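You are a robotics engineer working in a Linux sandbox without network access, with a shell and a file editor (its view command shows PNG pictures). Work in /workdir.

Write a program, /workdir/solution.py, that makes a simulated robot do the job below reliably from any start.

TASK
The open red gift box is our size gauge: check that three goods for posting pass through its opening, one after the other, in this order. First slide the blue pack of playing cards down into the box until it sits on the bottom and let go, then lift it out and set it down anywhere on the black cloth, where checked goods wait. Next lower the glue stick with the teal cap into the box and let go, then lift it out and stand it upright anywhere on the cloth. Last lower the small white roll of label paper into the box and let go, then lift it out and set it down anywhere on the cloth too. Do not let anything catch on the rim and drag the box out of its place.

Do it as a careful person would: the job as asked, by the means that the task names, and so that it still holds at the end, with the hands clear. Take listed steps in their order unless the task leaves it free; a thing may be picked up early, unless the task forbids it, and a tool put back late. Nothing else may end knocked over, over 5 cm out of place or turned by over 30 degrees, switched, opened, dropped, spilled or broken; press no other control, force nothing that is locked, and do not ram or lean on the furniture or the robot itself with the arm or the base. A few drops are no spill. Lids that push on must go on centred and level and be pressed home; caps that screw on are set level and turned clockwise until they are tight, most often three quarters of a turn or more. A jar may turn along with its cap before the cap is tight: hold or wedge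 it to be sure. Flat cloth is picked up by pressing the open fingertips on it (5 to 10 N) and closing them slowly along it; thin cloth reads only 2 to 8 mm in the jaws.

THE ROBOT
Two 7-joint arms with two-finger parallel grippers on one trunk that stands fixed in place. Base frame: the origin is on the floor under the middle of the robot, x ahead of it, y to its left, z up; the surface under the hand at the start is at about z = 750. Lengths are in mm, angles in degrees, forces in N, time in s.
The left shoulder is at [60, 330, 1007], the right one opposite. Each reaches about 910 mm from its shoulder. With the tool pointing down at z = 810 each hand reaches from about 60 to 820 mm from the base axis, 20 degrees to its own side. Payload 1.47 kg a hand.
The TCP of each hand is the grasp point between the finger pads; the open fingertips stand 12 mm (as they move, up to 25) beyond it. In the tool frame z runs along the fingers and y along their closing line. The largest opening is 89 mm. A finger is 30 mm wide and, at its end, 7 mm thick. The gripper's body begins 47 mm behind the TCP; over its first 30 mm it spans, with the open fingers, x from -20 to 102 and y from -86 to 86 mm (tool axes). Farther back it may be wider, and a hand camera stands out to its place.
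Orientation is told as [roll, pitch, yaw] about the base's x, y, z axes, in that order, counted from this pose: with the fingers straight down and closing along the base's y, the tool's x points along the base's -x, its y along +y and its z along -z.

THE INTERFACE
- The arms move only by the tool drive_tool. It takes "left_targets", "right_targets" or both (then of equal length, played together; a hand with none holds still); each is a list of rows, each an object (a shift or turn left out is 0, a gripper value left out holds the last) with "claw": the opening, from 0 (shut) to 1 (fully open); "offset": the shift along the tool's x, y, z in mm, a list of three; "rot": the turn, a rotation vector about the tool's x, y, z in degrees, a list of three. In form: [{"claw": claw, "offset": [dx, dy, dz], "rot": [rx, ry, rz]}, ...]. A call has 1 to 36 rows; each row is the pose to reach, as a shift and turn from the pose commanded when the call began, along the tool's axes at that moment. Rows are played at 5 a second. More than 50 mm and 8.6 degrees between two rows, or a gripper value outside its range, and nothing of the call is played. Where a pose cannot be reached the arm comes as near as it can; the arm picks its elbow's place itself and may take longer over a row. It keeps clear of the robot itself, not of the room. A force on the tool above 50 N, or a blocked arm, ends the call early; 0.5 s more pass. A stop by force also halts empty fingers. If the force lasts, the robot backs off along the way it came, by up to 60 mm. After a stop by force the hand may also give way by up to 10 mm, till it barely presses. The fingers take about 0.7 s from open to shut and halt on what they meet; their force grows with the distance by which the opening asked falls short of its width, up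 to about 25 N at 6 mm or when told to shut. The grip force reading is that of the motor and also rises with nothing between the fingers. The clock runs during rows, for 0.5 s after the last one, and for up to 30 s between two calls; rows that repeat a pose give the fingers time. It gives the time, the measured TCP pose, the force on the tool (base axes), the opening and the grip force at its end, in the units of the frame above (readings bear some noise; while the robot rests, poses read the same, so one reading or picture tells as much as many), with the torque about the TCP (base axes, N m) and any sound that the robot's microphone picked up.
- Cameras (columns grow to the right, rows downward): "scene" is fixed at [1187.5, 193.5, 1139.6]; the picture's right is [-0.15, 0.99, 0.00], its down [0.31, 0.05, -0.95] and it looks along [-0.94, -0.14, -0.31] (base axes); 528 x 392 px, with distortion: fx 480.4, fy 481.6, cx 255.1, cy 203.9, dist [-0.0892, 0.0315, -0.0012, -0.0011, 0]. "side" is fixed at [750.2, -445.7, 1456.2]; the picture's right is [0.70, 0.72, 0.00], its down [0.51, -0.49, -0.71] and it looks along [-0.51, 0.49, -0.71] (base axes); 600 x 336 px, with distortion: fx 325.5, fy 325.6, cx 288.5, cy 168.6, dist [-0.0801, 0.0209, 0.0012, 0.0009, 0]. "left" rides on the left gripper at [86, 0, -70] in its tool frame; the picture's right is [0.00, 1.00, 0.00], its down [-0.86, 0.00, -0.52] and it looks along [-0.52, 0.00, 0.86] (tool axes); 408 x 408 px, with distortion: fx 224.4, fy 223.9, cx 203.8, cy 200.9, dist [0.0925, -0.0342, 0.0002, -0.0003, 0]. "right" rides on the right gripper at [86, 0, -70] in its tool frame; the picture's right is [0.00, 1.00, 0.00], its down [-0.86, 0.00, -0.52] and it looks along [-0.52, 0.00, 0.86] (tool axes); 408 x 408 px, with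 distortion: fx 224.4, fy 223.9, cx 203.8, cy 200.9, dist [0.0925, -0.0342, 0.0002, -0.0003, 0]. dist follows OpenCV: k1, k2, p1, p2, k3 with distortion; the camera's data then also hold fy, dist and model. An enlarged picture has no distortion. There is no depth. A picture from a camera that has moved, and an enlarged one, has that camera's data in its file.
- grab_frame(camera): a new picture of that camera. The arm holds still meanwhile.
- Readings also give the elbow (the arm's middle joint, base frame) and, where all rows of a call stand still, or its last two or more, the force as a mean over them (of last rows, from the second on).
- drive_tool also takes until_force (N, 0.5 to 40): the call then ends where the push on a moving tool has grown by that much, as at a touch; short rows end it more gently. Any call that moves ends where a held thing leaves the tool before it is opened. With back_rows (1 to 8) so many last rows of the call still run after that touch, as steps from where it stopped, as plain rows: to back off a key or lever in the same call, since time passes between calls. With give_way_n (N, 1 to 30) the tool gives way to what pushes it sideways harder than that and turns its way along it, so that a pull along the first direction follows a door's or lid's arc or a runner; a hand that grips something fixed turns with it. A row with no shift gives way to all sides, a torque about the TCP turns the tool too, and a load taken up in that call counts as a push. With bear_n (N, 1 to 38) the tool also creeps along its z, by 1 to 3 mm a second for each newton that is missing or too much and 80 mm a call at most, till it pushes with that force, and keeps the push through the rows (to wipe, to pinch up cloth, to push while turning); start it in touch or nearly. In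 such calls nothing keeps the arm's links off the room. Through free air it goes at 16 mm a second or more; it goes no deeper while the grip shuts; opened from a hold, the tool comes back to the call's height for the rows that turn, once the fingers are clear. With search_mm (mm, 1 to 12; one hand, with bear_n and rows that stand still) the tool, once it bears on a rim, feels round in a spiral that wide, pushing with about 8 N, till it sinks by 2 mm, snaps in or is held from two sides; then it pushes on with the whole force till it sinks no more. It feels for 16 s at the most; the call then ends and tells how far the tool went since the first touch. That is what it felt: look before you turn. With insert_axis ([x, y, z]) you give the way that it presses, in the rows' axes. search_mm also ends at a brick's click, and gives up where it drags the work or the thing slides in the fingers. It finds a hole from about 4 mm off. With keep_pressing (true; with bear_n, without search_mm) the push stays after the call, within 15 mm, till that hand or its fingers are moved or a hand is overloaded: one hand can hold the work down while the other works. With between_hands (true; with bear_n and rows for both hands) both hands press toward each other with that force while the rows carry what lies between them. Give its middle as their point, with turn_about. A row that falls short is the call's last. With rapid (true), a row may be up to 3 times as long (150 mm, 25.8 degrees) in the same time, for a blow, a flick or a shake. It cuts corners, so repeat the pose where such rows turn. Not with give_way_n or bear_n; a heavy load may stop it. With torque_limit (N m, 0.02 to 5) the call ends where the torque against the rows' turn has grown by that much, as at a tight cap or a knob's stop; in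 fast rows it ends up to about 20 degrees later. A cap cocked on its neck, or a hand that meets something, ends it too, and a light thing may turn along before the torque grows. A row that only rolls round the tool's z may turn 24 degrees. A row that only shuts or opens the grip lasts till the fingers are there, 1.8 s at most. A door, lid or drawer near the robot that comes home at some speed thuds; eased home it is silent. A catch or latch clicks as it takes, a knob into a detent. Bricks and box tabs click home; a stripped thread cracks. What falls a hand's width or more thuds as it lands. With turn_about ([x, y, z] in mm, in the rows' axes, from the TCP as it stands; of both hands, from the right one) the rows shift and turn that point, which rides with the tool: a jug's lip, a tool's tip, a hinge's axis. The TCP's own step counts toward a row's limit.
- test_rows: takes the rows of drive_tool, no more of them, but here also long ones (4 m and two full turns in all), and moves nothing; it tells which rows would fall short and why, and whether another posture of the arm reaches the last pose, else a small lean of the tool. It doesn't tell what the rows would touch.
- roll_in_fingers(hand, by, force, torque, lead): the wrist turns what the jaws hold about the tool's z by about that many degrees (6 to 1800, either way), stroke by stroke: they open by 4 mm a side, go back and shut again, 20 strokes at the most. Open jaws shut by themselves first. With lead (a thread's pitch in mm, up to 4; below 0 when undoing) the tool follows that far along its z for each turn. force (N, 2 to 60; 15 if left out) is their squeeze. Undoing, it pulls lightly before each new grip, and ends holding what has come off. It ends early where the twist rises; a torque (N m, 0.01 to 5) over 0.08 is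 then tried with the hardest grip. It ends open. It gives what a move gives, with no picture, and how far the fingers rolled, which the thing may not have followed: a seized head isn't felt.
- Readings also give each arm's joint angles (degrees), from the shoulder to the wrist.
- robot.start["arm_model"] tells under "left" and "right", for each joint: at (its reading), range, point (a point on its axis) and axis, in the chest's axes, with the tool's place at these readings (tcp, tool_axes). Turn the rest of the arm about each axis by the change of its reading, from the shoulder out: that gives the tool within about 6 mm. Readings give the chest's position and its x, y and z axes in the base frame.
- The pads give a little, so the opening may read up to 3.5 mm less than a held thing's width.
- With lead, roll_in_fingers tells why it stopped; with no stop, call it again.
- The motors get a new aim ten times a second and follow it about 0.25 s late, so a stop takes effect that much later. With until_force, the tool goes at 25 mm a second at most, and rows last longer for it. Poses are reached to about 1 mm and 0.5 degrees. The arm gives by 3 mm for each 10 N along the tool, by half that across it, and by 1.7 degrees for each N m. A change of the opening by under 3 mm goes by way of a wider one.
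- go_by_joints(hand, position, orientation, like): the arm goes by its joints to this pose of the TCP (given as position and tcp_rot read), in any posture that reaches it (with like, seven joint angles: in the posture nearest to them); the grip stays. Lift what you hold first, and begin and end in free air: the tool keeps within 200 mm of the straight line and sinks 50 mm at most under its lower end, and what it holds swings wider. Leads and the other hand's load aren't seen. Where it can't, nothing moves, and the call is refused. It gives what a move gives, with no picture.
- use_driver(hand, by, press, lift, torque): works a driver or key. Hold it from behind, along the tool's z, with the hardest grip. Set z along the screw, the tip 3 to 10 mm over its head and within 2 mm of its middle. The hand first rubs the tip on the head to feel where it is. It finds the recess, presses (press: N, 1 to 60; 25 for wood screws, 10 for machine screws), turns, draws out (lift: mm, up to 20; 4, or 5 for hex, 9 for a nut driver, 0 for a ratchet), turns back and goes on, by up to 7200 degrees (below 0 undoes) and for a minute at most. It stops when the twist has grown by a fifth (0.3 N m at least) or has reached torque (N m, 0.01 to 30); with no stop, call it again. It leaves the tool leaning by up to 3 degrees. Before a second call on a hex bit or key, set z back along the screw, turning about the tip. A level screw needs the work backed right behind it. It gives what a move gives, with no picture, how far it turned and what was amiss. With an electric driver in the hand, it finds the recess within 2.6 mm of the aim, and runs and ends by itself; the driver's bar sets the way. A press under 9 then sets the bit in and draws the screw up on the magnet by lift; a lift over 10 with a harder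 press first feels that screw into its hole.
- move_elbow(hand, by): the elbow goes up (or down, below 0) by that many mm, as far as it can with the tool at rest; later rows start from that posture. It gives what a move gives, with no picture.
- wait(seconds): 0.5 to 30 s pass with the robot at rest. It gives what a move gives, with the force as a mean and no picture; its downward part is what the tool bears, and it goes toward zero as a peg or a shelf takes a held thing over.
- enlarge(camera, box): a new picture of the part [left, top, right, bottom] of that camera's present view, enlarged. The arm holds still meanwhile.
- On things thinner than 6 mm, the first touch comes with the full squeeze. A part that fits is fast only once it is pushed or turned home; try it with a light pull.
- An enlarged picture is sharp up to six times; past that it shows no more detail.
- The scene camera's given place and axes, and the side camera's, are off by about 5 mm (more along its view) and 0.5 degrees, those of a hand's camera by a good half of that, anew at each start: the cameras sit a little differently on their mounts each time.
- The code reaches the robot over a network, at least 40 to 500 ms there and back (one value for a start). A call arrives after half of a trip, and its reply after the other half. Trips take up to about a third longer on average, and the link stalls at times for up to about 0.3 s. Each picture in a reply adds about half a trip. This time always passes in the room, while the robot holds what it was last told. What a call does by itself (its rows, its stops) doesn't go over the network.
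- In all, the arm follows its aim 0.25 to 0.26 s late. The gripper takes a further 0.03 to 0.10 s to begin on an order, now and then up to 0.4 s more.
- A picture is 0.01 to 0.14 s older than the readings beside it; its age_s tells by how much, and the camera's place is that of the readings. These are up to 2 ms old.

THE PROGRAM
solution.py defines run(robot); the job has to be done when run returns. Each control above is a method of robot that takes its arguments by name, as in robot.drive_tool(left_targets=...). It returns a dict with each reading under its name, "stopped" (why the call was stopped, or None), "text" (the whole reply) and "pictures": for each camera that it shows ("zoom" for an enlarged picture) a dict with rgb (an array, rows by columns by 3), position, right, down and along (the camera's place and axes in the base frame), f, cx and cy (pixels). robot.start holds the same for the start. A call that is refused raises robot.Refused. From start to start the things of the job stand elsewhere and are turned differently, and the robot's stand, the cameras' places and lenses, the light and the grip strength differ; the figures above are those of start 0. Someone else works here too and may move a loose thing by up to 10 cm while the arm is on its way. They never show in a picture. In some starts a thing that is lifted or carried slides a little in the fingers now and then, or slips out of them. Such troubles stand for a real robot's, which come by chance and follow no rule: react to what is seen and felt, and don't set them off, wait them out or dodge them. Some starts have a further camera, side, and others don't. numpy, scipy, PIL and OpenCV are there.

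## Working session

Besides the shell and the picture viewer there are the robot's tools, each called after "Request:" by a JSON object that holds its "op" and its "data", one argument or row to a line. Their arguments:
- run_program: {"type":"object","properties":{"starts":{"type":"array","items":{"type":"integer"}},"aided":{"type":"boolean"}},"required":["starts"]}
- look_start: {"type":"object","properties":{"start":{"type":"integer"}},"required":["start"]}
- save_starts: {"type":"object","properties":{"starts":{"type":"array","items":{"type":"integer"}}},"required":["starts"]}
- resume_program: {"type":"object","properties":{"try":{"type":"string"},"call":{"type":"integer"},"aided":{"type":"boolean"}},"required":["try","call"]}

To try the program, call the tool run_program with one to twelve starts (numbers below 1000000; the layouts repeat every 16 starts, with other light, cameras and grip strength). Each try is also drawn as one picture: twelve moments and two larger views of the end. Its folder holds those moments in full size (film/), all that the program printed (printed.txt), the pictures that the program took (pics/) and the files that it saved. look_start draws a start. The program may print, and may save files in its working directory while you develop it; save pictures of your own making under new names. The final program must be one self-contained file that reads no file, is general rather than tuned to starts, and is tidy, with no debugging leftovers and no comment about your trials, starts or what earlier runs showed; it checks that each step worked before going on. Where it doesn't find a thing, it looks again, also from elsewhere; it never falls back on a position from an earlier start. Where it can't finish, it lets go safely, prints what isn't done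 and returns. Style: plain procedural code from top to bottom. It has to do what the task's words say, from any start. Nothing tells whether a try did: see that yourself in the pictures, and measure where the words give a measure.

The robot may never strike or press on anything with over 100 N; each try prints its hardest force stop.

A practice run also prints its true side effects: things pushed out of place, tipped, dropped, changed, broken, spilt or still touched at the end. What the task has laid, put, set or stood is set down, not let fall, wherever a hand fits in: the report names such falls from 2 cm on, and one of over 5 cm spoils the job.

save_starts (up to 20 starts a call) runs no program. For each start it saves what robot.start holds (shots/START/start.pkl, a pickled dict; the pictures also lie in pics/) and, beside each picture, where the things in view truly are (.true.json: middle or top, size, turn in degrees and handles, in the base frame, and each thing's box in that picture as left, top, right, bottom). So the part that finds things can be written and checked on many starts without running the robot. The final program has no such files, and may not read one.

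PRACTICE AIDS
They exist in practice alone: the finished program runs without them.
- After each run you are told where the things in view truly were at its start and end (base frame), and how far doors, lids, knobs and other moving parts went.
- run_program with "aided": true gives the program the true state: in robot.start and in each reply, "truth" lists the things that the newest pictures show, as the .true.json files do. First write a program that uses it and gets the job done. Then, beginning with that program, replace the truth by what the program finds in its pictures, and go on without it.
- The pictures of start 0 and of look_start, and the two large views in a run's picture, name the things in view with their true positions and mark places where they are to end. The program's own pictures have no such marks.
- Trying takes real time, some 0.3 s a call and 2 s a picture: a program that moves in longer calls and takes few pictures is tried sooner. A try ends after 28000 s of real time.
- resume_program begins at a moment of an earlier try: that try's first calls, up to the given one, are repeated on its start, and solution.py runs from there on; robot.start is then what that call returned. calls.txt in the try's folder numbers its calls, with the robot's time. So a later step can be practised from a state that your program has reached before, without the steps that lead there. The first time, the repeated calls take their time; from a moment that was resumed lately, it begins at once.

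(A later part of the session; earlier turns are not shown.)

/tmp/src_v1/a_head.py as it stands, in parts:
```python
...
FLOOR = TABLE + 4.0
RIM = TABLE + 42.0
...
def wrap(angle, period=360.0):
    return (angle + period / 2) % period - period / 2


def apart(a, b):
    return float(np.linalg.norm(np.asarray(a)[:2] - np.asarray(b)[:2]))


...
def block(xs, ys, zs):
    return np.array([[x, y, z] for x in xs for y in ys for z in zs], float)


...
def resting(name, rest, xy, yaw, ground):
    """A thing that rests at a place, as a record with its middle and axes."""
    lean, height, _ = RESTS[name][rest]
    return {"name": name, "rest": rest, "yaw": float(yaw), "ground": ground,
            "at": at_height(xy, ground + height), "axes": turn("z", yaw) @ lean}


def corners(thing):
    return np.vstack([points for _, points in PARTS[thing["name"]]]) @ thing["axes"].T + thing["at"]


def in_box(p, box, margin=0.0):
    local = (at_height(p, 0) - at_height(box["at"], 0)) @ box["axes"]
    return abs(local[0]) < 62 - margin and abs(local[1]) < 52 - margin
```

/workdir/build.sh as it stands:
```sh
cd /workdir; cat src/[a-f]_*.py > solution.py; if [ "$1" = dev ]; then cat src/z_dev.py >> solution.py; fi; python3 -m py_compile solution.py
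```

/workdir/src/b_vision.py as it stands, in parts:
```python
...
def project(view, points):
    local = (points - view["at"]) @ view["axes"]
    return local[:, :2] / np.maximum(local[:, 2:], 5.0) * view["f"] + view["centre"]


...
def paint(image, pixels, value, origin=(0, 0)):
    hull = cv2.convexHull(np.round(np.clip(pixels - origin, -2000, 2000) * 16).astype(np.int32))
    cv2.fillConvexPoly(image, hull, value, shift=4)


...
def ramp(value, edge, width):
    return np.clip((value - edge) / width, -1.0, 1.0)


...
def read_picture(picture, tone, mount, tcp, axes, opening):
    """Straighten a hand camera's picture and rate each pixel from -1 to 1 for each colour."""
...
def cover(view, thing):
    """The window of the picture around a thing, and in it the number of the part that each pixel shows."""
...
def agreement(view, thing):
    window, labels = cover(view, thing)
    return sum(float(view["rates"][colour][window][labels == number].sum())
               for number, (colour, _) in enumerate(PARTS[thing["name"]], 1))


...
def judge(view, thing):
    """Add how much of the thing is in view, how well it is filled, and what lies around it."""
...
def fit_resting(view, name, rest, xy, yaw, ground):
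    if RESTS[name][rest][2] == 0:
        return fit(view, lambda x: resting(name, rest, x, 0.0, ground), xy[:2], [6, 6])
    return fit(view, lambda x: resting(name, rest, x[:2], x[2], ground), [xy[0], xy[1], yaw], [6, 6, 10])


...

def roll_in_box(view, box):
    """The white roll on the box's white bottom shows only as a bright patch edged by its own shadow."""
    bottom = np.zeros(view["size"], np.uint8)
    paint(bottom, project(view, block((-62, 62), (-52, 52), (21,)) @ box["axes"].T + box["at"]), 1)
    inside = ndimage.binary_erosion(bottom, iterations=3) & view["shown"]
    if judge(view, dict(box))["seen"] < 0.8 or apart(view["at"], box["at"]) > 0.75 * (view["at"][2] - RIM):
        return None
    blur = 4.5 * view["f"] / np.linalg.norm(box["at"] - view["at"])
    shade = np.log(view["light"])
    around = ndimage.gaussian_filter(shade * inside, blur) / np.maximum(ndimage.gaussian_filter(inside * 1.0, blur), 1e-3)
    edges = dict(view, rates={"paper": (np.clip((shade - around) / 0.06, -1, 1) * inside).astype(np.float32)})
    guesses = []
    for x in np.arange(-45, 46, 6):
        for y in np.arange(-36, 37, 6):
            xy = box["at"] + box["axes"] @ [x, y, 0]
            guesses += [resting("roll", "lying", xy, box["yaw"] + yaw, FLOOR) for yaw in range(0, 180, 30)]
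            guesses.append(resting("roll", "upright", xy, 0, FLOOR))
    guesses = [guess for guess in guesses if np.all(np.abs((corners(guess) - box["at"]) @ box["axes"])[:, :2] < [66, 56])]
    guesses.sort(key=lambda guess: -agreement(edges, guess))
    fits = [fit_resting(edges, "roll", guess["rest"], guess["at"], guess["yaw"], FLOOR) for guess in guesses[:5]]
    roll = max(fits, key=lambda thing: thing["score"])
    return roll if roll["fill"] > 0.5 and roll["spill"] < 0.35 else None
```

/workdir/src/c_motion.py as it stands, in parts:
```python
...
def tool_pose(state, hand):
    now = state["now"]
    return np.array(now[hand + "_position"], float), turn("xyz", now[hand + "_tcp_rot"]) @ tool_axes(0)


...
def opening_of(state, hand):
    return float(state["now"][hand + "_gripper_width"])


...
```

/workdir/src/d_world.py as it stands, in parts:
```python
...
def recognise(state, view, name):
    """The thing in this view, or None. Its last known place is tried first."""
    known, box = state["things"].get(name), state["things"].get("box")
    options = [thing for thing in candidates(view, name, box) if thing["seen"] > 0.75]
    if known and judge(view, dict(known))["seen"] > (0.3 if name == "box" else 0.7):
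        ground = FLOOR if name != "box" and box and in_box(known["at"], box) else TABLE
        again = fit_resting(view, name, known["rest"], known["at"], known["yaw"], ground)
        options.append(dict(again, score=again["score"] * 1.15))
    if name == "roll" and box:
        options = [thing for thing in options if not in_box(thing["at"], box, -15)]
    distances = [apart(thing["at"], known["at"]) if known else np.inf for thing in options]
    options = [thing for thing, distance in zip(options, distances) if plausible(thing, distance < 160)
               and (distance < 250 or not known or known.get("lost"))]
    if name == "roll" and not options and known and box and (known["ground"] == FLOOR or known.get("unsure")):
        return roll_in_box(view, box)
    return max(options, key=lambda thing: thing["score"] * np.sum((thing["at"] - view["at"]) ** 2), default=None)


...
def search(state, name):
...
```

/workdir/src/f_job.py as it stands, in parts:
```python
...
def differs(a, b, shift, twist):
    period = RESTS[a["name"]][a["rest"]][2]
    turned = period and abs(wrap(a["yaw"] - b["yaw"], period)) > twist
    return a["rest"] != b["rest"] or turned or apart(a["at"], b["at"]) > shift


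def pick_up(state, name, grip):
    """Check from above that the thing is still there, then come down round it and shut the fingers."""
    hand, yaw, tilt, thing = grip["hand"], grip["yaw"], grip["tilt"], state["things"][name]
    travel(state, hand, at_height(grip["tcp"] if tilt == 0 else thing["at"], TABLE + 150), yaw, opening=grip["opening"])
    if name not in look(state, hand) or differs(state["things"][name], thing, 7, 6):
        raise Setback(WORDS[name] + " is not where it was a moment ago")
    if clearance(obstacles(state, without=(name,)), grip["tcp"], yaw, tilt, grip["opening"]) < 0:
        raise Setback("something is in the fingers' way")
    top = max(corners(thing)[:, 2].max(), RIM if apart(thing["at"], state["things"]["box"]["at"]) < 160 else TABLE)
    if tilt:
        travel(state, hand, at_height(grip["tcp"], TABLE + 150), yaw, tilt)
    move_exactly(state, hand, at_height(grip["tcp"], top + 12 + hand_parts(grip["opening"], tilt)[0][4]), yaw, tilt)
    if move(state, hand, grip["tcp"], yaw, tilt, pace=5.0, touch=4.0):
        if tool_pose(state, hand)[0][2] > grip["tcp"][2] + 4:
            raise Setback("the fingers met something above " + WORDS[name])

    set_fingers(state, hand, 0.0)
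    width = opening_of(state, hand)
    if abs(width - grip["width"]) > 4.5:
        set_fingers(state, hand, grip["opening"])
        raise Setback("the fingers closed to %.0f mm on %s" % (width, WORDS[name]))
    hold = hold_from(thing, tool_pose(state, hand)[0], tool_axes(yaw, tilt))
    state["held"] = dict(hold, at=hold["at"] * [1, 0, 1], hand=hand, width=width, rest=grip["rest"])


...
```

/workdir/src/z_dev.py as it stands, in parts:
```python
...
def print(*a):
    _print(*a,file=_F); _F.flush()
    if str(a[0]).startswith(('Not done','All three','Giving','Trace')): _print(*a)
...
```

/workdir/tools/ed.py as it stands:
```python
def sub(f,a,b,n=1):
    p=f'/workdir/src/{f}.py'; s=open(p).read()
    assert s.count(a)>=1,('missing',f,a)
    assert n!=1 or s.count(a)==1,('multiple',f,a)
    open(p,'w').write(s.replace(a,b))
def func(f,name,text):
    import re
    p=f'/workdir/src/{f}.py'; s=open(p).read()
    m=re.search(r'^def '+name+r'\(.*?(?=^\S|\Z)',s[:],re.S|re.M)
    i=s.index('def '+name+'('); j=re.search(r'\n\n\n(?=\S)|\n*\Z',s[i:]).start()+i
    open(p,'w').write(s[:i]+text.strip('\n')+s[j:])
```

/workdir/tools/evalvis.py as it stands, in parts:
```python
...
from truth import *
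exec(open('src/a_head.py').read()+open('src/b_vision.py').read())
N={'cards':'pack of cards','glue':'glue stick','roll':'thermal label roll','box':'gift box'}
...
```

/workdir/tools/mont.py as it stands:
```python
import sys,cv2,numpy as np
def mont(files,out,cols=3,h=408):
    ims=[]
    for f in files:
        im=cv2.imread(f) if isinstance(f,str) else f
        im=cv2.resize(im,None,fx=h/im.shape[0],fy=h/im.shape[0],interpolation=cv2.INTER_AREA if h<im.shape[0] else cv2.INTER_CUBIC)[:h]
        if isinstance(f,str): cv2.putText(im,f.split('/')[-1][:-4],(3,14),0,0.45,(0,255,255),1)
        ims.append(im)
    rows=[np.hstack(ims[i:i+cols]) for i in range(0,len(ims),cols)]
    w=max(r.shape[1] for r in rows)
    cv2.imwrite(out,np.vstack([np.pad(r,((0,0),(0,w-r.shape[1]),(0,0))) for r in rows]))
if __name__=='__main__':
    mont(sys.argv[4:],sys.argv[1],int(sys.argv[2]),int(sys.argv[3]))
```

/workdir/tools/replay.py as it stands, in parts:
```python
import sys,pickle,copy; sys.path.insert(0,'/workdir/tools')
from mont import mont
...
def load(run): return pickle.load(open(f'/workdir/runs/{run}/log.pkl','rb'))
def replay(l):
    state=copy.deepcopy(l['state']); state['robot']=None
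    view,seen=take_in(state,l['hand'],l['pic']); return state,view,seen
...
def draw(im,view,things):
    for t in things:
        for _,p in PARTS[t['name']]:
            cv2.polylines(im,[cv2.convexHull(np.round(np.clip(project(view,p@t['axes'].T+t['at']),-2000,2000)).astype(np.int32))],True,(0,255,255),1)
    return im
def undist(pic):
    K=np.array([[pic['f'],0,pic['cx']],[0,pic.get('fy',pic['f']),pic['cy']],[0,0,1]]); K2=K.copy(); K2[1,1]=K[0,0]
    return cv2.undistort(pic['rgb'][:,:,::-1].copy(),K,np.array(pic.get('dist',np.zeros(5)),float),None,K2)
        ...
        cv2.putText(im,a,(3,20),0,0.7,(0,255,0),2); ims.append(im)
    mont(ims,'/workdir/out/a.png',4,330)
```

Request:
{"op": "run_program", "data": {
  "starts": [0,1,2,3],
  "aided": true
}}

```text
start 0: the program ran to its end; ended at 251 s after 146 calls; force stops 0; side effects: none; picture: runs/006_start0/film.png
truly, at the start (base frame, mm): pack of cards middle [464.0, -29.0, 759.0], turned -4.0 degrees; gift box top [444.0, 118.0, 754.0], turned 100.0 degrees; work cloth middle [667.0, -89.0, 751.0]; glue stick middle [325.0, -118.0, 798.0], turned 27.0 degrees; gift box middle [444.0, 118.0, 771.0], turned 100.0 degrees; thermal label roll middle [357.0, 321.0, 766.0], turned -59.0 degrees; checked sticker pack middle [706.0, 240.0, 777.0], turned -135.0 degrees; rosebud sticker pack middle [715.0, 253.0, 777.0], turned -135.0 degrees; star sticker book middle [715.0, 239.0, 775.0], turned -135.0 degrees; posy sticker pack middle [718.0, 246.0, 778.0], turned -135.0 degrees; tulip sticker pack middle [716.0, 258.0, 776.0], turned -135.0 degrees; pebble sticker pack middle [727.0, 203.0, 783.0], turned -135.0 degrees; night sticker pack middle [714.0, 265.0, 771.0], turned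 -135.0 degrees; lilac sticker pack middle [711.0, 268.0, 769.0], turned -135.0 degrees; pond sticker pack middle [711.0, 270.0, 769.0], turned -135.0 degrees; sprig sticker pack middle [720.0, 253.0, 776.0], turned -135.0 degrees
truly, at the end (base frame, mm): pack of cards middle [611.0, -200.0, 761.0], turned 58.0 degrees; gift box top [444.0, 118.0, 754.0], turned 100.0 degrees; work cloth middle [667.0, -89.0, 751.0]; glue stick middle [618.0, -60.0, 800.0], turned 48.0 degrees; gift box middle [444.0, 118.0, 771.0], turned 100.0 degrees; thermal label roll middle [444.0, 117.0, 770.0], turned -170.0 degrees; checked sticker pack middle [706.0, 240.0, 777.0], turned -135.0 degrees; pebble sticker pack middle [727.0, 203.0, 783.0], turned -135.0 degrees; star sticker book middle [715.0, 239.0, 775.0], turned -135.0 degrees; rosy sticker pack middle [738.0, 189.0, 789.0], turned -135.0 degrees; posy sticker pack middle [718.0, 246.0, 778.0], turned -135.0 degrees; rosebud sticker pack middle [715.0, 253.0, 777.0], turned -135.0 degrees; landscape sticker pack middle [742.0, 196.0, 788.0], turned -135.0 degrees; toadstool sticker book middle [726.0, 227.0, 776.0], turned -135.0 degrees; tulip sticker pack middle [716.0, 258.0, 776.0], turned -135.0 degrees; bunny sticker pack middle [733.0, 234.0, 784.0], turned -135.0 degrees
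truly, parts that move: pen case lid turns from 0 (shut) to 115 (open) degrees: -0 at the start, -0 to -0 on the way, -0 at the end; resin lamp drawer slides from 0 (shut) to 105 (open) mm: 0 at the start, 0 to 0 on the way, 0 at the end
Giving up: the label roll could not be brought to the cloth
Not done: bringing the label roll to the cloth

start 1: the program ran to its end; ended at 262 s after 137 calls; force stops 0; side effects: none; picture: runs/006_start1/film.png
truly, at the start (base frame, mm): pack of cards middle [382.0, -39.0, 759.0], turned 54.0 degrees; gift box top [308.0, 127.0, 754.0], turned -155.0 degrees; work cloth middle [667.0, -139.0, 751.0]; glue stick middle [296.0, -52.0, 798.0], turned -104.0 degrees; gift box middle [308.0, 127.0, 771.0], turned -155.0 degrees; thermal label roll middle [357.0, 442.0, 766.0], turned 122.0 degrees
truly, at the end (base frame, mm): pack of cards middle [609.0, -246.0, 761.0], turned -36.0 degrees; gift box top [308.0, 127.0, 754.0], turned -155.0 degrees; work cloth middle [667.0, -139.0, 751.0]; glue stick middle [616.0, -14.0, 800.0], turned -83.0 degrees; gift box middle [308.0, 127.0, 771.0], turned -155.0 degrees; thermal label roll middle [601.0, -92.0, 767.0], turned -83.0 degrees; pen case lid middle [761.0, -46.0, 772.0], turned to -0.0 degrees (shut 0.0, open 115.0); pen case middle [761.0, -46.0, 757.0], turned -90.0 degrees; rosy sticker pack middle [738.0, 139.0, 789.0], turned -135.0 degrees; landscape sticker pack middle [742.0, 146.0, 788.0], turned -135.0 degrees; pebble sticker pack middle [727.0, 153.0, 783.0], turned -135.0 degrees; bunny sticker book middle [754.0, 149.0, 779.0], turned -135.0 degrees; bear sticker book middle [739.0, 164.0, 777.0], turned -135.0 degrees; vine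 sticker pack middle [771.0, 147.0, 785.0], turned -135.0 degrees; memo flag pack middle [791.0, 76.0, 751.0], turned -161.0 degrees; toadstool sticker book middle [726.0, 177.0, 776.0], turned -135.0 degrees
truly, parts that move: pen case lid turns from 0 (shut) to 115 (open) degrees: -0 at the start, -0 to -0 on the way, -0 at the end; resin lamp switch slides from 0 (shut) to 12 (open) mm: 0 at the start, 0 to 0 on the way, 0 at the end; resin lamp drawer slides from 0 (shut) to 105 (open) mm: 0 at the start, 0 to 0 on the way, 0 at the end
All three goods have passed through the box and wait on the cloth.

start 2: the program ran to its end; ended at 226 s after 127 calls; force stops 0; side effects: none; picture: runs/006_start2/film.png
truly, at the start (base frame, mm): pack of cards middle [406.0, -133.0, 759.0], turned 105.0 degrees; gift box top [449.0, 61.0, 754.0], turned -166.0 degrees; work cloth middle [717.0, -139.0, 751.0]; glue stick middle [459.0, -382.0, 798.0], turned -49.0 degrees; gift box middle [449.0, 61.0, 771.0], turned -166.0 degrees; thermal label roll middle [541.0, 271.0, 766.0], turned -33.0 degrees; checked sticker pack middle [756.0, 190.0, 777.0], turned -135.0 degrees; star sticker book middle [764.0, 189.0, 775.0], turned -135.0 degrees; rosebud sticker pack middle [765.0, 203.0, 777.0], turned -135.0 degrees; posy sticker pack middle [768.0, 196.0, 778.0], turned -135.0 degrees; tulip sticker pack middle [766.0, 208.0, 776.0], turned -135.0 degrees; night sticker pack middle [764.0, 215.0, 771.0], turned -135.0 degrees; lilac sticker pack middle [761.0, 218.0, 769.0], turned -135.0 degrees; pebble sticker pack middle [777.0, 153.0, 783.0], turned -135.0 degrees; pond sticker pack middle [761.0, 220.0, 769.0], turned -135.0 degrees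; sprig sticker pack middle [770.0, 203.0, 776.0], turned -135.0 degrees
truly, at the end (base frame, mm): pack of cards middle [664.0, -251.0, 761.0], turned 142.0 degrees; gift box top [449.0, 61.0, 754.0], turned -166.0 degrees; work cloth middle [717.0, -139.0, 751.0]; glue stick middle [670.0, -109.0, 800.0], turned -35.0 degrees; gift box middle [449.0, 61.0, 771.0], turned -166.0 degrees; thermal label roll middle [631.0, 15.0, 767.0], turned -14.0 degrees; rosy sticker pack middle [788.0, 139.0, 789.0], turned -135.0 degrees; pebble sticker pack middle [777.0, 153.0, 783.0], turned -135.0 degrees; landscape sticker pack middle [792.0, 146.0, 788.0], turned -135.0 degrees; checked sticker pack middle [756.0, 190.0, 777.0], turned -135.0 degrees; star sticker book middle [764.0, 189.0, 775.0], turned -135.0 degrees; toadstool sticker book middle [776.0, 177.0, 776.0], turned -135.0 degrees; pen case lid middle [811.0, -46.0, 772.0], turned to -0.0 degrees (shut 0.0, open 115.0); bunny sticker pack middle [783.0, 184.0, 784.0], turned -135.0 degrees; posy sticker pack middle [768.0, 196.0, 778.0], turned -135.0 degrees; bunny sticker book middle [804.0, 149.0, 779.0], turned -135.0 degrees
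truly, parts that move: pen case lid turns from 0 (shut) to 115 (open) degrees: -0 at the start, -0 to -0 on the way, -0 at the end; resin lamp drawer slides from 0 (shut) to 105 (open) mm: 0 at the start, 0 to 0 on the way, 0 at the end
All three goods have passed through the box and wait on the cloth.

start 3: the program ran to its end; ended at 314 s after 147 calls; force stops 0; side effects: none; picture: runs/006_start3/film.png
truly, at the start (base frame, mm): pack of cards middle [386.0, -247.0, 759.0], turned -136.0 degrees; gift box top [412.0, 39.0, 754.0], turned 10.0 degrees; work cloth middle [717.0, -189.0, 751.0]; glue stick middle [354.0, -152.0, 798.0], turned 124.0 degrees; gift box middle [412.0, 39.0, 771.0], turned 10.0 degrees; thermal label roll middle [407.0, 441.0, 766.0], turned -99.0 degrees; checked sticker pack middle [756.0, 140.0, 777.0], turned -135.0 degrees; rosebud sticker pack middle [765.0, 153.0, 777.0], turned -135.0 degrees; star sticker book middle [764.0, 139.0, 775.0], turned -135.0 degrees; tulip sticker pack middle [766.0, 158.0, 776.0], turned -135.0 degrees; posy sticker pack middle [768.0, 146.0, 778.0], turned -135.0 degrees; lilac sticker pack middle [761.0, 168.0, 769.0], turned -135.0 degrees; pond sticker pack middle [761.0, 170.0, 769.0], turned -135.0 degrees; night sticker pack middle [764.0, 165.0, 771.0], turned -135.0 degrees; sprig sticker pack middle [770.0, 153.0, 776.0], turned -135.0 degrees; pebble sticker pack middle [777.0, 103.0, 783.0], turned -135.0 degrees
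truly, at the end (base frame, mm): pack of cards middle [660.0, -296.0, 761.0], turned 138.0 degrees; gift box top [412.0, 39.0, 754.0], turned 10.0 degrees; work cloth middle [717.0, -189.0, 751.0]; glue stick middle [670.0, -156.0, 800.0], turned 118.0 degrees; gift box middle [412.0, 39.0, 771.0], turned 10.0 degrees; thermal label roll middle [630.0, -33.0, 767.0], turned -78.0 degrees; pen case lid middle [811.0, -96.0, 772.0], turned to -0.0 degrees (shut 0.0, open 115.0); pen case middle [811.0, -96.0, 757.0], turned -90.0 degrees; rosy sticker pack middle [788.0, 89.0, 789.0], turned -135.0 degrees; pebble sticker pack middle [777.0, 103.0, 783.0], turned -135.0 degrees; landscape sticker pack middle [792.0, 96.0, 788.0], turned -135.0 degrees; bunny sticker book middle [804.0, 99.0, 779.0], turned -135.0 degrees; bear sticker book middle [789.0, 114.0, 777.0], turned -135.0 degrees; checked sticker pack middle [756.0, 140.0, 777.0], turned -135.0 degrees; toadstool sticker book middle [776.0, 127.0, 776.0], turned -135.0 degrees; vine sticker pack middle [821.0, 97.0, 785.0], turned -135.0 degrees
truly, parts that move: pen case lid turns from 0 (shut) to 115 (open) degrees: -0 at the start, -0 to -0 on the way, -0 at the end
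All three goods have passed through the box and wait on the cloth.
```

```bash
cd /workdir; cut -c1-170 runs/006_start0/dev.txt | grep -v "^L.*w89 |" | tail -48; for s in 1 2 3; do echo == $s; grep -E "Setback|STOP|MOVED|move err|calib|search" runs/006_start$s/dev.txt | cut -c1-170; done
```

```text
   plan roll box -> left box/lying yaw-60 tilt0 open55 v14.3
L25 #89 160s l [386, 267, 900] w55 | box -1,0 -0° | roll 0,-1 -0°
   plan roll box -> left box/lying yaw-59 tilt0 open55 v14.5
L26 #91 162s l [357, 320, 900] w55 | box -1,0 -0° | roll 0,-1 -1°
L27 #98 176s l [444, 118, 839] w31 | box -0,-1 0° || held roll x-0.9 z11.9 p0.0 (true x0.1 z11.7 t1)
   lower_to_touch left -> -0.2 
L28 #105 188s l [390, 108, 899] w45 | box -0,-1 -0° | roll 5,40 0°
   bring roll box -> None 
   plan roll cloth -> None
   plan roll cloth -> left cloth/lying yaw-170 tilt0 open55 v13.8
L30 #109 194s l [390, 107, 900] w55 | box -0,-1 -0° | roll -0,-0 -0°
   plan roll cloth -> left cloth/lying yaw-170 tilt0 open55 v14.0
L31 #111 197s l [444, 117, 900] w55 | box 0,-1 -0° | roll 6,40 -1°
Setback: the label roll is not where it was a moment ago
   plan roll cloth -> None
   plan roll cloth -> left cloth/lying yaw-170 tilt0 open55 v13.8
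L33 #115 203s l [391, 108, 901] w55 | box -0,-1 -0° | roll 4,40 0°
   plan roll cloth -> None
   plan roll cloth -> left cloth/lying yaw-170 tilt0 open55 v13.8
L35 #119 209s l [390, 108, 900] w55 | box -0,-1 -0° | roll -0,0 0°
   plan roll cloth -> left cloth/lying yaw-170 tilt0 open55 v14.0
L36 #121 212s l [444, 118, 900] w55 | box -0,-1 -0° | roll 5,40 -0°
Setback: the label roll is not where it was a moment ago
   plan roll cloth -> None
   plan roll cloth -> left cloth/lying yaw-170 tilt0 open55 v13.7
L38 #125 218s l [390, 106, 900] w55 | box -0,-1 -0° | roll 0,0 0°
   plan roll cloth -> left cloth/lying yaw-170 tilt0 open55 v14.0
L39 #127 220s l [444, 118, 900] w55 | box 0,-1 -0° | roll 5,40 1°
Setback: the label roll is not where it was a moment ago
   plan roll cloth -> None
   plan roll cloth -> left cloth/lying yaw-171 tilt0 open55 v13.8
L41 #131 227s l [391, 109, 900] w55 | box -0,-1 -0° | roll 4,40 1°
   plan roll cloth -> None
   plan roll cloth -> left cloth/lying yaw-170 tilt0 open55 v13.8
L43 #135 233s l [389, 108, 900] w55 | box -0,-0 -0° | roll 0,0 -0°
   plan roll cloth -> left cloth/lying yaw-170 tilt0 open55 v13.9
L44 #137 236s l [444, 118, 900] w55 | box -0,-1 -0° | roll 5,40 -1°
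Setback: the label roll is not where it was a moment ago
   plan roll cloth -> None
   plan roll cloth -> left cloth/lying yaw-171 tilt0 open55 v13.8
L46 #141 242s l [390, 109, 900] w55 | box -0,-1 -0° | roll 4,40 -0°
   plan roll cloth -> None
   plan roll cloth -> left cloth/lying yaw-170 tilt0 open55 v13.8
L48 #145 248s l [390, 108, 900] w55 | box -0,-1 -0° | roll 4,40 -0°
   plan roll cloth -> None
Giving up: the label roll could not be brought to the cloth
Not done: bringing the label roll to the cloth
move err rms 0.8 max 1.6
== 1
   search glue -> None 
   calibrate right cards -> None [-2.9  0.2 -1.6]
   calibrate left glue -> None [ 2.7 -1.8 -0.9]
   #94 move err 4.3 [257. 526. 900.] [-34.0, -34.4, -10.4, 158.3, -7.2, 56.1, 137.1]
   search roll -> None 
move err rms 1.4 max 4.3
== 2
   calibrate right cards -> None [ 5.5  0.3 -2.7]
   calibrate left roll -> None [-1.9  2.5  3.4]
move err rms 1.1 max 2.7
== 3
   search roll -> None 
   calibrate right cards -> None [-1.6  0.5  0.8]
   calibrate left roll -> None [-2.2 -1.9  5.2]
   #147 move err 8.7 [624. -76. 970.] [35.2, 61.6, 3.1, 23.3, -2.9, 94.8, 138.6]
move err rms 1.6 max 8.7
```

```bash
cd /workdir; cat > /tmp/t.py <<'E'
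import sys; sys.path.insert(0,'/workdir/tools')
from replay import *
ims=[]
for s in range(4):
  L=load('006_start%d'%s); n=0
  for i,l in enumerate(L):
    k=l['state']['things'].get('roll')
    if not k or k['ground']!=FLOOR or l['state']['held']: continue
    n+=1
    if n not in ((1,2,3,4) if s==0 else (1,3)): continue
    state,view,seen=replay(l)
    px=project(view,corners(state['things']['box'])); lo=np.maximum((px.min(0)-4).astype(int),0); hi=(px.max(0)+4).astype(int)
    im=undist(l['pic']); t=state['things']['roll']
    if 'roll' in seen:
        print(s,i,[round(float(t[k]),2) for k in('score','fill','spill')])
        if s==0 and n==1: im=draw(im,view,[t])
    ims.append(cv2.resize(im[lo[1]:hi[1],lo[0]:hi[0]],(300,300),interpolation=cv2.INTER_CUBIC))
mont(ims,'/workdir/out/a.png',5,300)
E
python3 /tmp/t.py; grep -h "held" runs/006_start[123]/dev.txt | sed 's/.*||//' | sort
```

```text
0 28 [1412.43, 0.92, 0.31]
0 29 [1291.27, 0.8, 0.13]
0 30 [1425.37, 0.84, 0.28]
0 31 [1061.35, 0.93, 0.22]
1 32 [1401.7, 0.96, 0.23]
1 34 [956.58, 0.78, 0.21]
2 29 [1617.06, 0.94, 0.16]
2 31 [1195.38, 0.84, 0.24]
3 36 [1782.87, 0.94, 0.12]
3 38 [1094.1, 0.72, 0.18]
 held cards x-0.3 z12.7 p0.0 [fit x-3.0 z14.3 p-1.5 f0.98] (true x0.5 z12.3 t0)
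 held cards x-1.1 z18.7 p-2.6 [fit x-1.1 z18.7 p-2.6 f0.99] (true x-1.7 z18.4 t2)
 held cards x-1.1 z18.7 p-2.6 [fit x-1.3 z18.9 p-2.4 f0.99] (true x-2.7 z18.4 t0)
 held cards x-12.2 z13.0 p0.0 [fit x-14.1 z14.6 p-0.3 f0.99] (true x-11.9 z13.0 t0)
 held cards x0.7 z13.5 p0.0 [fit x-0.7 z15.8 p-0.8 f1.00] (true x0.7 z12.9 t0)
 held cards x1.4 z12.0 p0.0 [fit x1.2 z12.9 p0.5 f0.99] (true x1.1 z11.7 t0)
 held cards x1.5 z17.2 p1.6 [fit x1.4 z17.0 p1.6 f1.00] (true x1.7 z16.5 t1)
 held cards x1.5 z17.2 p1.6 [fit x1.5 z17.2 p1.6 f0.99] (true x1.4 z17.5 t1)
 held glue x-0.4 z25.6 p0.0 [fit x-4.0 z30.0 p-3.8 f0.96] (true x2.0 z25.3 t1)
 held glue x-0.9 z26.0 p0.0 [fit x-4.0 z21.3 p20.3 f0.99] (true x0.5 z26.1 t1)
 held glue x0.1 z25.2 p0.0 [fit x-0.4 z26.5 p-2.0 f0.95] (true x1.2 z25.1 t0)
 held glue x0.3 z25.0 p0.0 [fit x-0.9 z25.6 p-2.7 f0.98] (true x2.2 z24.4 t0)
 held glue x0.4 z25.4 p0.0 [fit x-0.3 z33.0 p-16.2 f0.99] (true x1.4 z27.2 t1)
 held glue x0.5 z26.3 p0.0 [fit x-3.8 z22.8 p19.9 f0.98] (true x3.1 z25.6 t0)
 held roll x-0.4 z12.1 p0.0 (true x1.2 z11.6 t1)
 held roll x-0.5 z10.9 p0.0 (true x-0.2 z11.3 t1)
 held roll x-0.5 z10.9 p0.0 (true x-0.4 z11.1 t0)
 held roll x-0.5 z11.8 p0.0 (true x0.6 z11.0 t0)
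 held roll x-0.5 z12.3 p0.0 (true x0.9 z11.0 t1)
 held roll x0.2 z11.5 p0.0 (true x1.8 z11.0 t1)
 held roll x0.6 z11.8 p0.0 (true x3.1 z11.3 t1)
```

View /workdir/out/a.png

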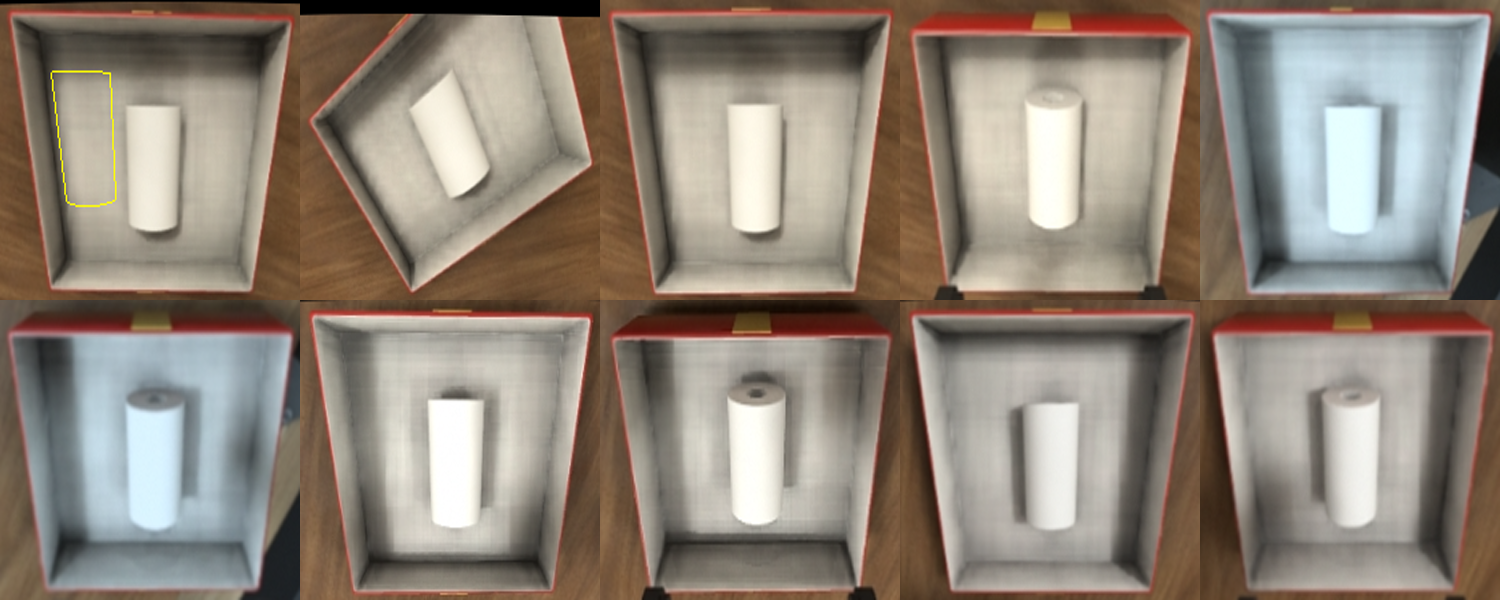

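```bash
cd /workdir; grep -n "held cards.*z1[678]" runs/006_start?/dev.txt | cut -c1-60; python3 - <<'E'
import sys; sys.path.insert(0,'/workdir/tools')
from ed import *
func('b_vision','roll_in_box','''
def roll_in_box(view, box):
    """On the box's white bottom the white roll shows as the brightest patch, with a sharp edge all round."""
    opening = np.zeros(view["size"], np.uint8)
    paint(opening, project(view, block((-62, 62), (-52, 52), (21,)) @ box["axes"].T + box["at"]), 1)
    inside = ndimage.binary_erosion(opening, iterations=3) & view["shown"]
    if judge(view, dict(box))["seen"] < 0.8 or apart(view["at"], box["at"]) > 0.75 * (view["at"][2] - RIM):
        return None
    shade = np.log(view["light"])
    around = ndimage.gaussian_filter(shade * inside, 3) / np.maximum(ndimage.gaussian_filter(inside * 1.0, 3), 1e-3)
    rate = 0.7 * ramp(shade, around + 0.006, 0.04) + 0.3 * ramp(shade, np.percentile(shade[inside], 78), 0.1)
    bright = dict(view, rates={"paper": (rate * inside).astype(np.float32)})
    guesses = []
    for x in np.arange(-48, 49, 6):
        for y in np.arange(-39, 40, 6):
            xy = box["at"] + box["axes"] @ [x, y, 0]
            guesses += [resting("roll", "lying", xy, box["yaw"] + yaw, FLOOR) for yaw in range(0, 180, 30)]
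            guesses.append(resting("roll", "upright", xy, 0, FLOOR))
    guesses = [guess for guess in guesses if np.all(np.abs((corners(guess) - box["at"]) @ box["axes"])[:, :2] < [67, 57])]
    guesses.sort(key=lambda guess: -agreement(bright, guess))
    fits = [fit_resting(bright, "roll", guess["rest"], guess["at"], guess["yaw"], FLOOR) for guess in guesses[:8]]
    roll = max(fits, key=lambda thing: thing["score"])
    roll["edge"] = edge_share(view, shade, roll)
    return roll if roll["edge"] > 0.5 else None


def edge_share(view, shade, thing):
    """The share of a thing's outline along which the picture turns sharply darker towards the outside."""
    window, labels = cover(view, thing)
    depth = ndimage.distance_transform_edt(labels) - ndimage.distance_transform_edt(labels == 0)
    slope = sum(a * b for a, b in zip(np.gradient(shade[window]), np.gradient(ndimage.gaussian_filter(depth, 1.5))))
    return float((ndimage.maximum_filter(slope, 5)[np.abs(depth) <= 1] > 0.022).mean())
''')
E
cat > tools/evalroll.py <<'E'
import sys; sys.path.insert(0,'/workdir/tools')
from replay import *
import replay as R
for run in sys.argv[1:]:
  L=load(run); o=run; n=0; m=0
  for i,l in enumerate(L):
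    st=l['state']; k=l['truth'].get('roll'); b=st['things'].get('box'); hand=l['hand']
    if not b or st['held'] or hand not in st['mount']: continue
    view=read_picture(l['pic'],st['tone'][hand],st['mount'][hand],*tool_pose(st,hand),opening_of(st,hand))
    inb=k and in_box(k['centre'],b)
    other_in=any(in_box(t['centre'],b) for q,t in l['truth'].items() if q in('cards','glue'))
    if other_in or (inb and n>5): continue
    es=R.edge_share; got=[]
    R.edge_share=lambda v,s,t:(got.append((es(v,s,t),t)),got[-1][0])[1]
    roll_in_box(view,b); R.edge_share=es
    if not got: continue
    e,t=got[0]; n+=bool(inb)
    o+=' | %d '%i+('%s err%.0f/%.0f° e%.2f s%.0f'%(t['rest'][0],apart(t['at'],k['centre']),wrap(t['yaw']-k['yaw'],180),e,t['score']) if inb else 'EMPTY e%.2f s%.0f'%(e,t['score']))
  print(o)
E
python3 tools/evalroll.py 006_start{0,1,2,3}
```

```text
runs/006_start0/dev.txt:13:L8 #20 40s r [442, 116, 834] w66 
runs/006_start2/dev.txt:21:L12 #37 69s r [665, -250, 836] w6
runs/006_start2/dev.txt:22:L13 #40 73s r [666, -248, 842] w6
runs/006_start3/dev.txt:28:L19 #54 120s r [661, -294, 834] w
runs/006_start3/dev.txt:29:L20 #57 125s r [661, -293, 839] w
006_start0 | 28 l err0/0° e1.00 s1213 | 29 l err0/-0° e1.00 s1171 | 30 l err0/-0° e1.00 s1228 | 31 l err1/1° e1.00 s783 | 32 l err0/-0° e1.00 s1170 | 33 l err0/0° e1.00 s1222
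006_start1 | 32 l err2/-0° e1.00 s1177 | 33 l err2/0° e1.00 s1171 | 34 l err8/-2° e0.99 s775
006_start2 | 29 l err2/-1° e1.00 s1390 | 30 l err2/-0° e1.00 s1422 | 31 l err7/1° e0.98 s898
006_start3 | 36 l err2/-0° e1.00 s1292 | 37 l err2/-0° e1.00 s1282 | 38 l err2/2° e1.00 s782
```

```bash
cd /workdir; python3 - <<'E'
import sys; sys.path.insert(0,'/workdir/tools')
from ed import *
sub('f_job','differs(state["things"][name], thing, 7, 6)','differs(state["things"][name], thing, 10, 8)')
E
sh build.sh dev
cat > tools/sum.sh <<'E'
for d in /workdir/runs/$1_start*; do echo "== $(basename $d) looks $(grep -c '^L' $d/dev.txt)"; grep -E "Setback|STOP|MOVED|move err [0-9]|search|shared|table/|Giving|Trace|nudge|FAULT" $d/dev.txt | cut -c1-150; grep held $d/dev.txt | python3 -c "
import sys,re
for l in sys.stdin:
    m=re.search(r'held (\w+) x(\S+) z(\S+) p(\S+).*true x(\S+) z(\S+) t(\d+)',l)
    if m and (int(m[7])>2 or abs(float(m[2])-float(m[5]))>3 or abs(float(m[3])-float(m[6]))>3 or (m[1]=='cards' and float(m[6])>15)): print('   ',l.split()[0],l.split('||')[1].strip())
"; grep lower_to $d/dev.txt | awk '{printf "%s ",$4} END {print ""}'; done
E
```

```text
(no output)
```

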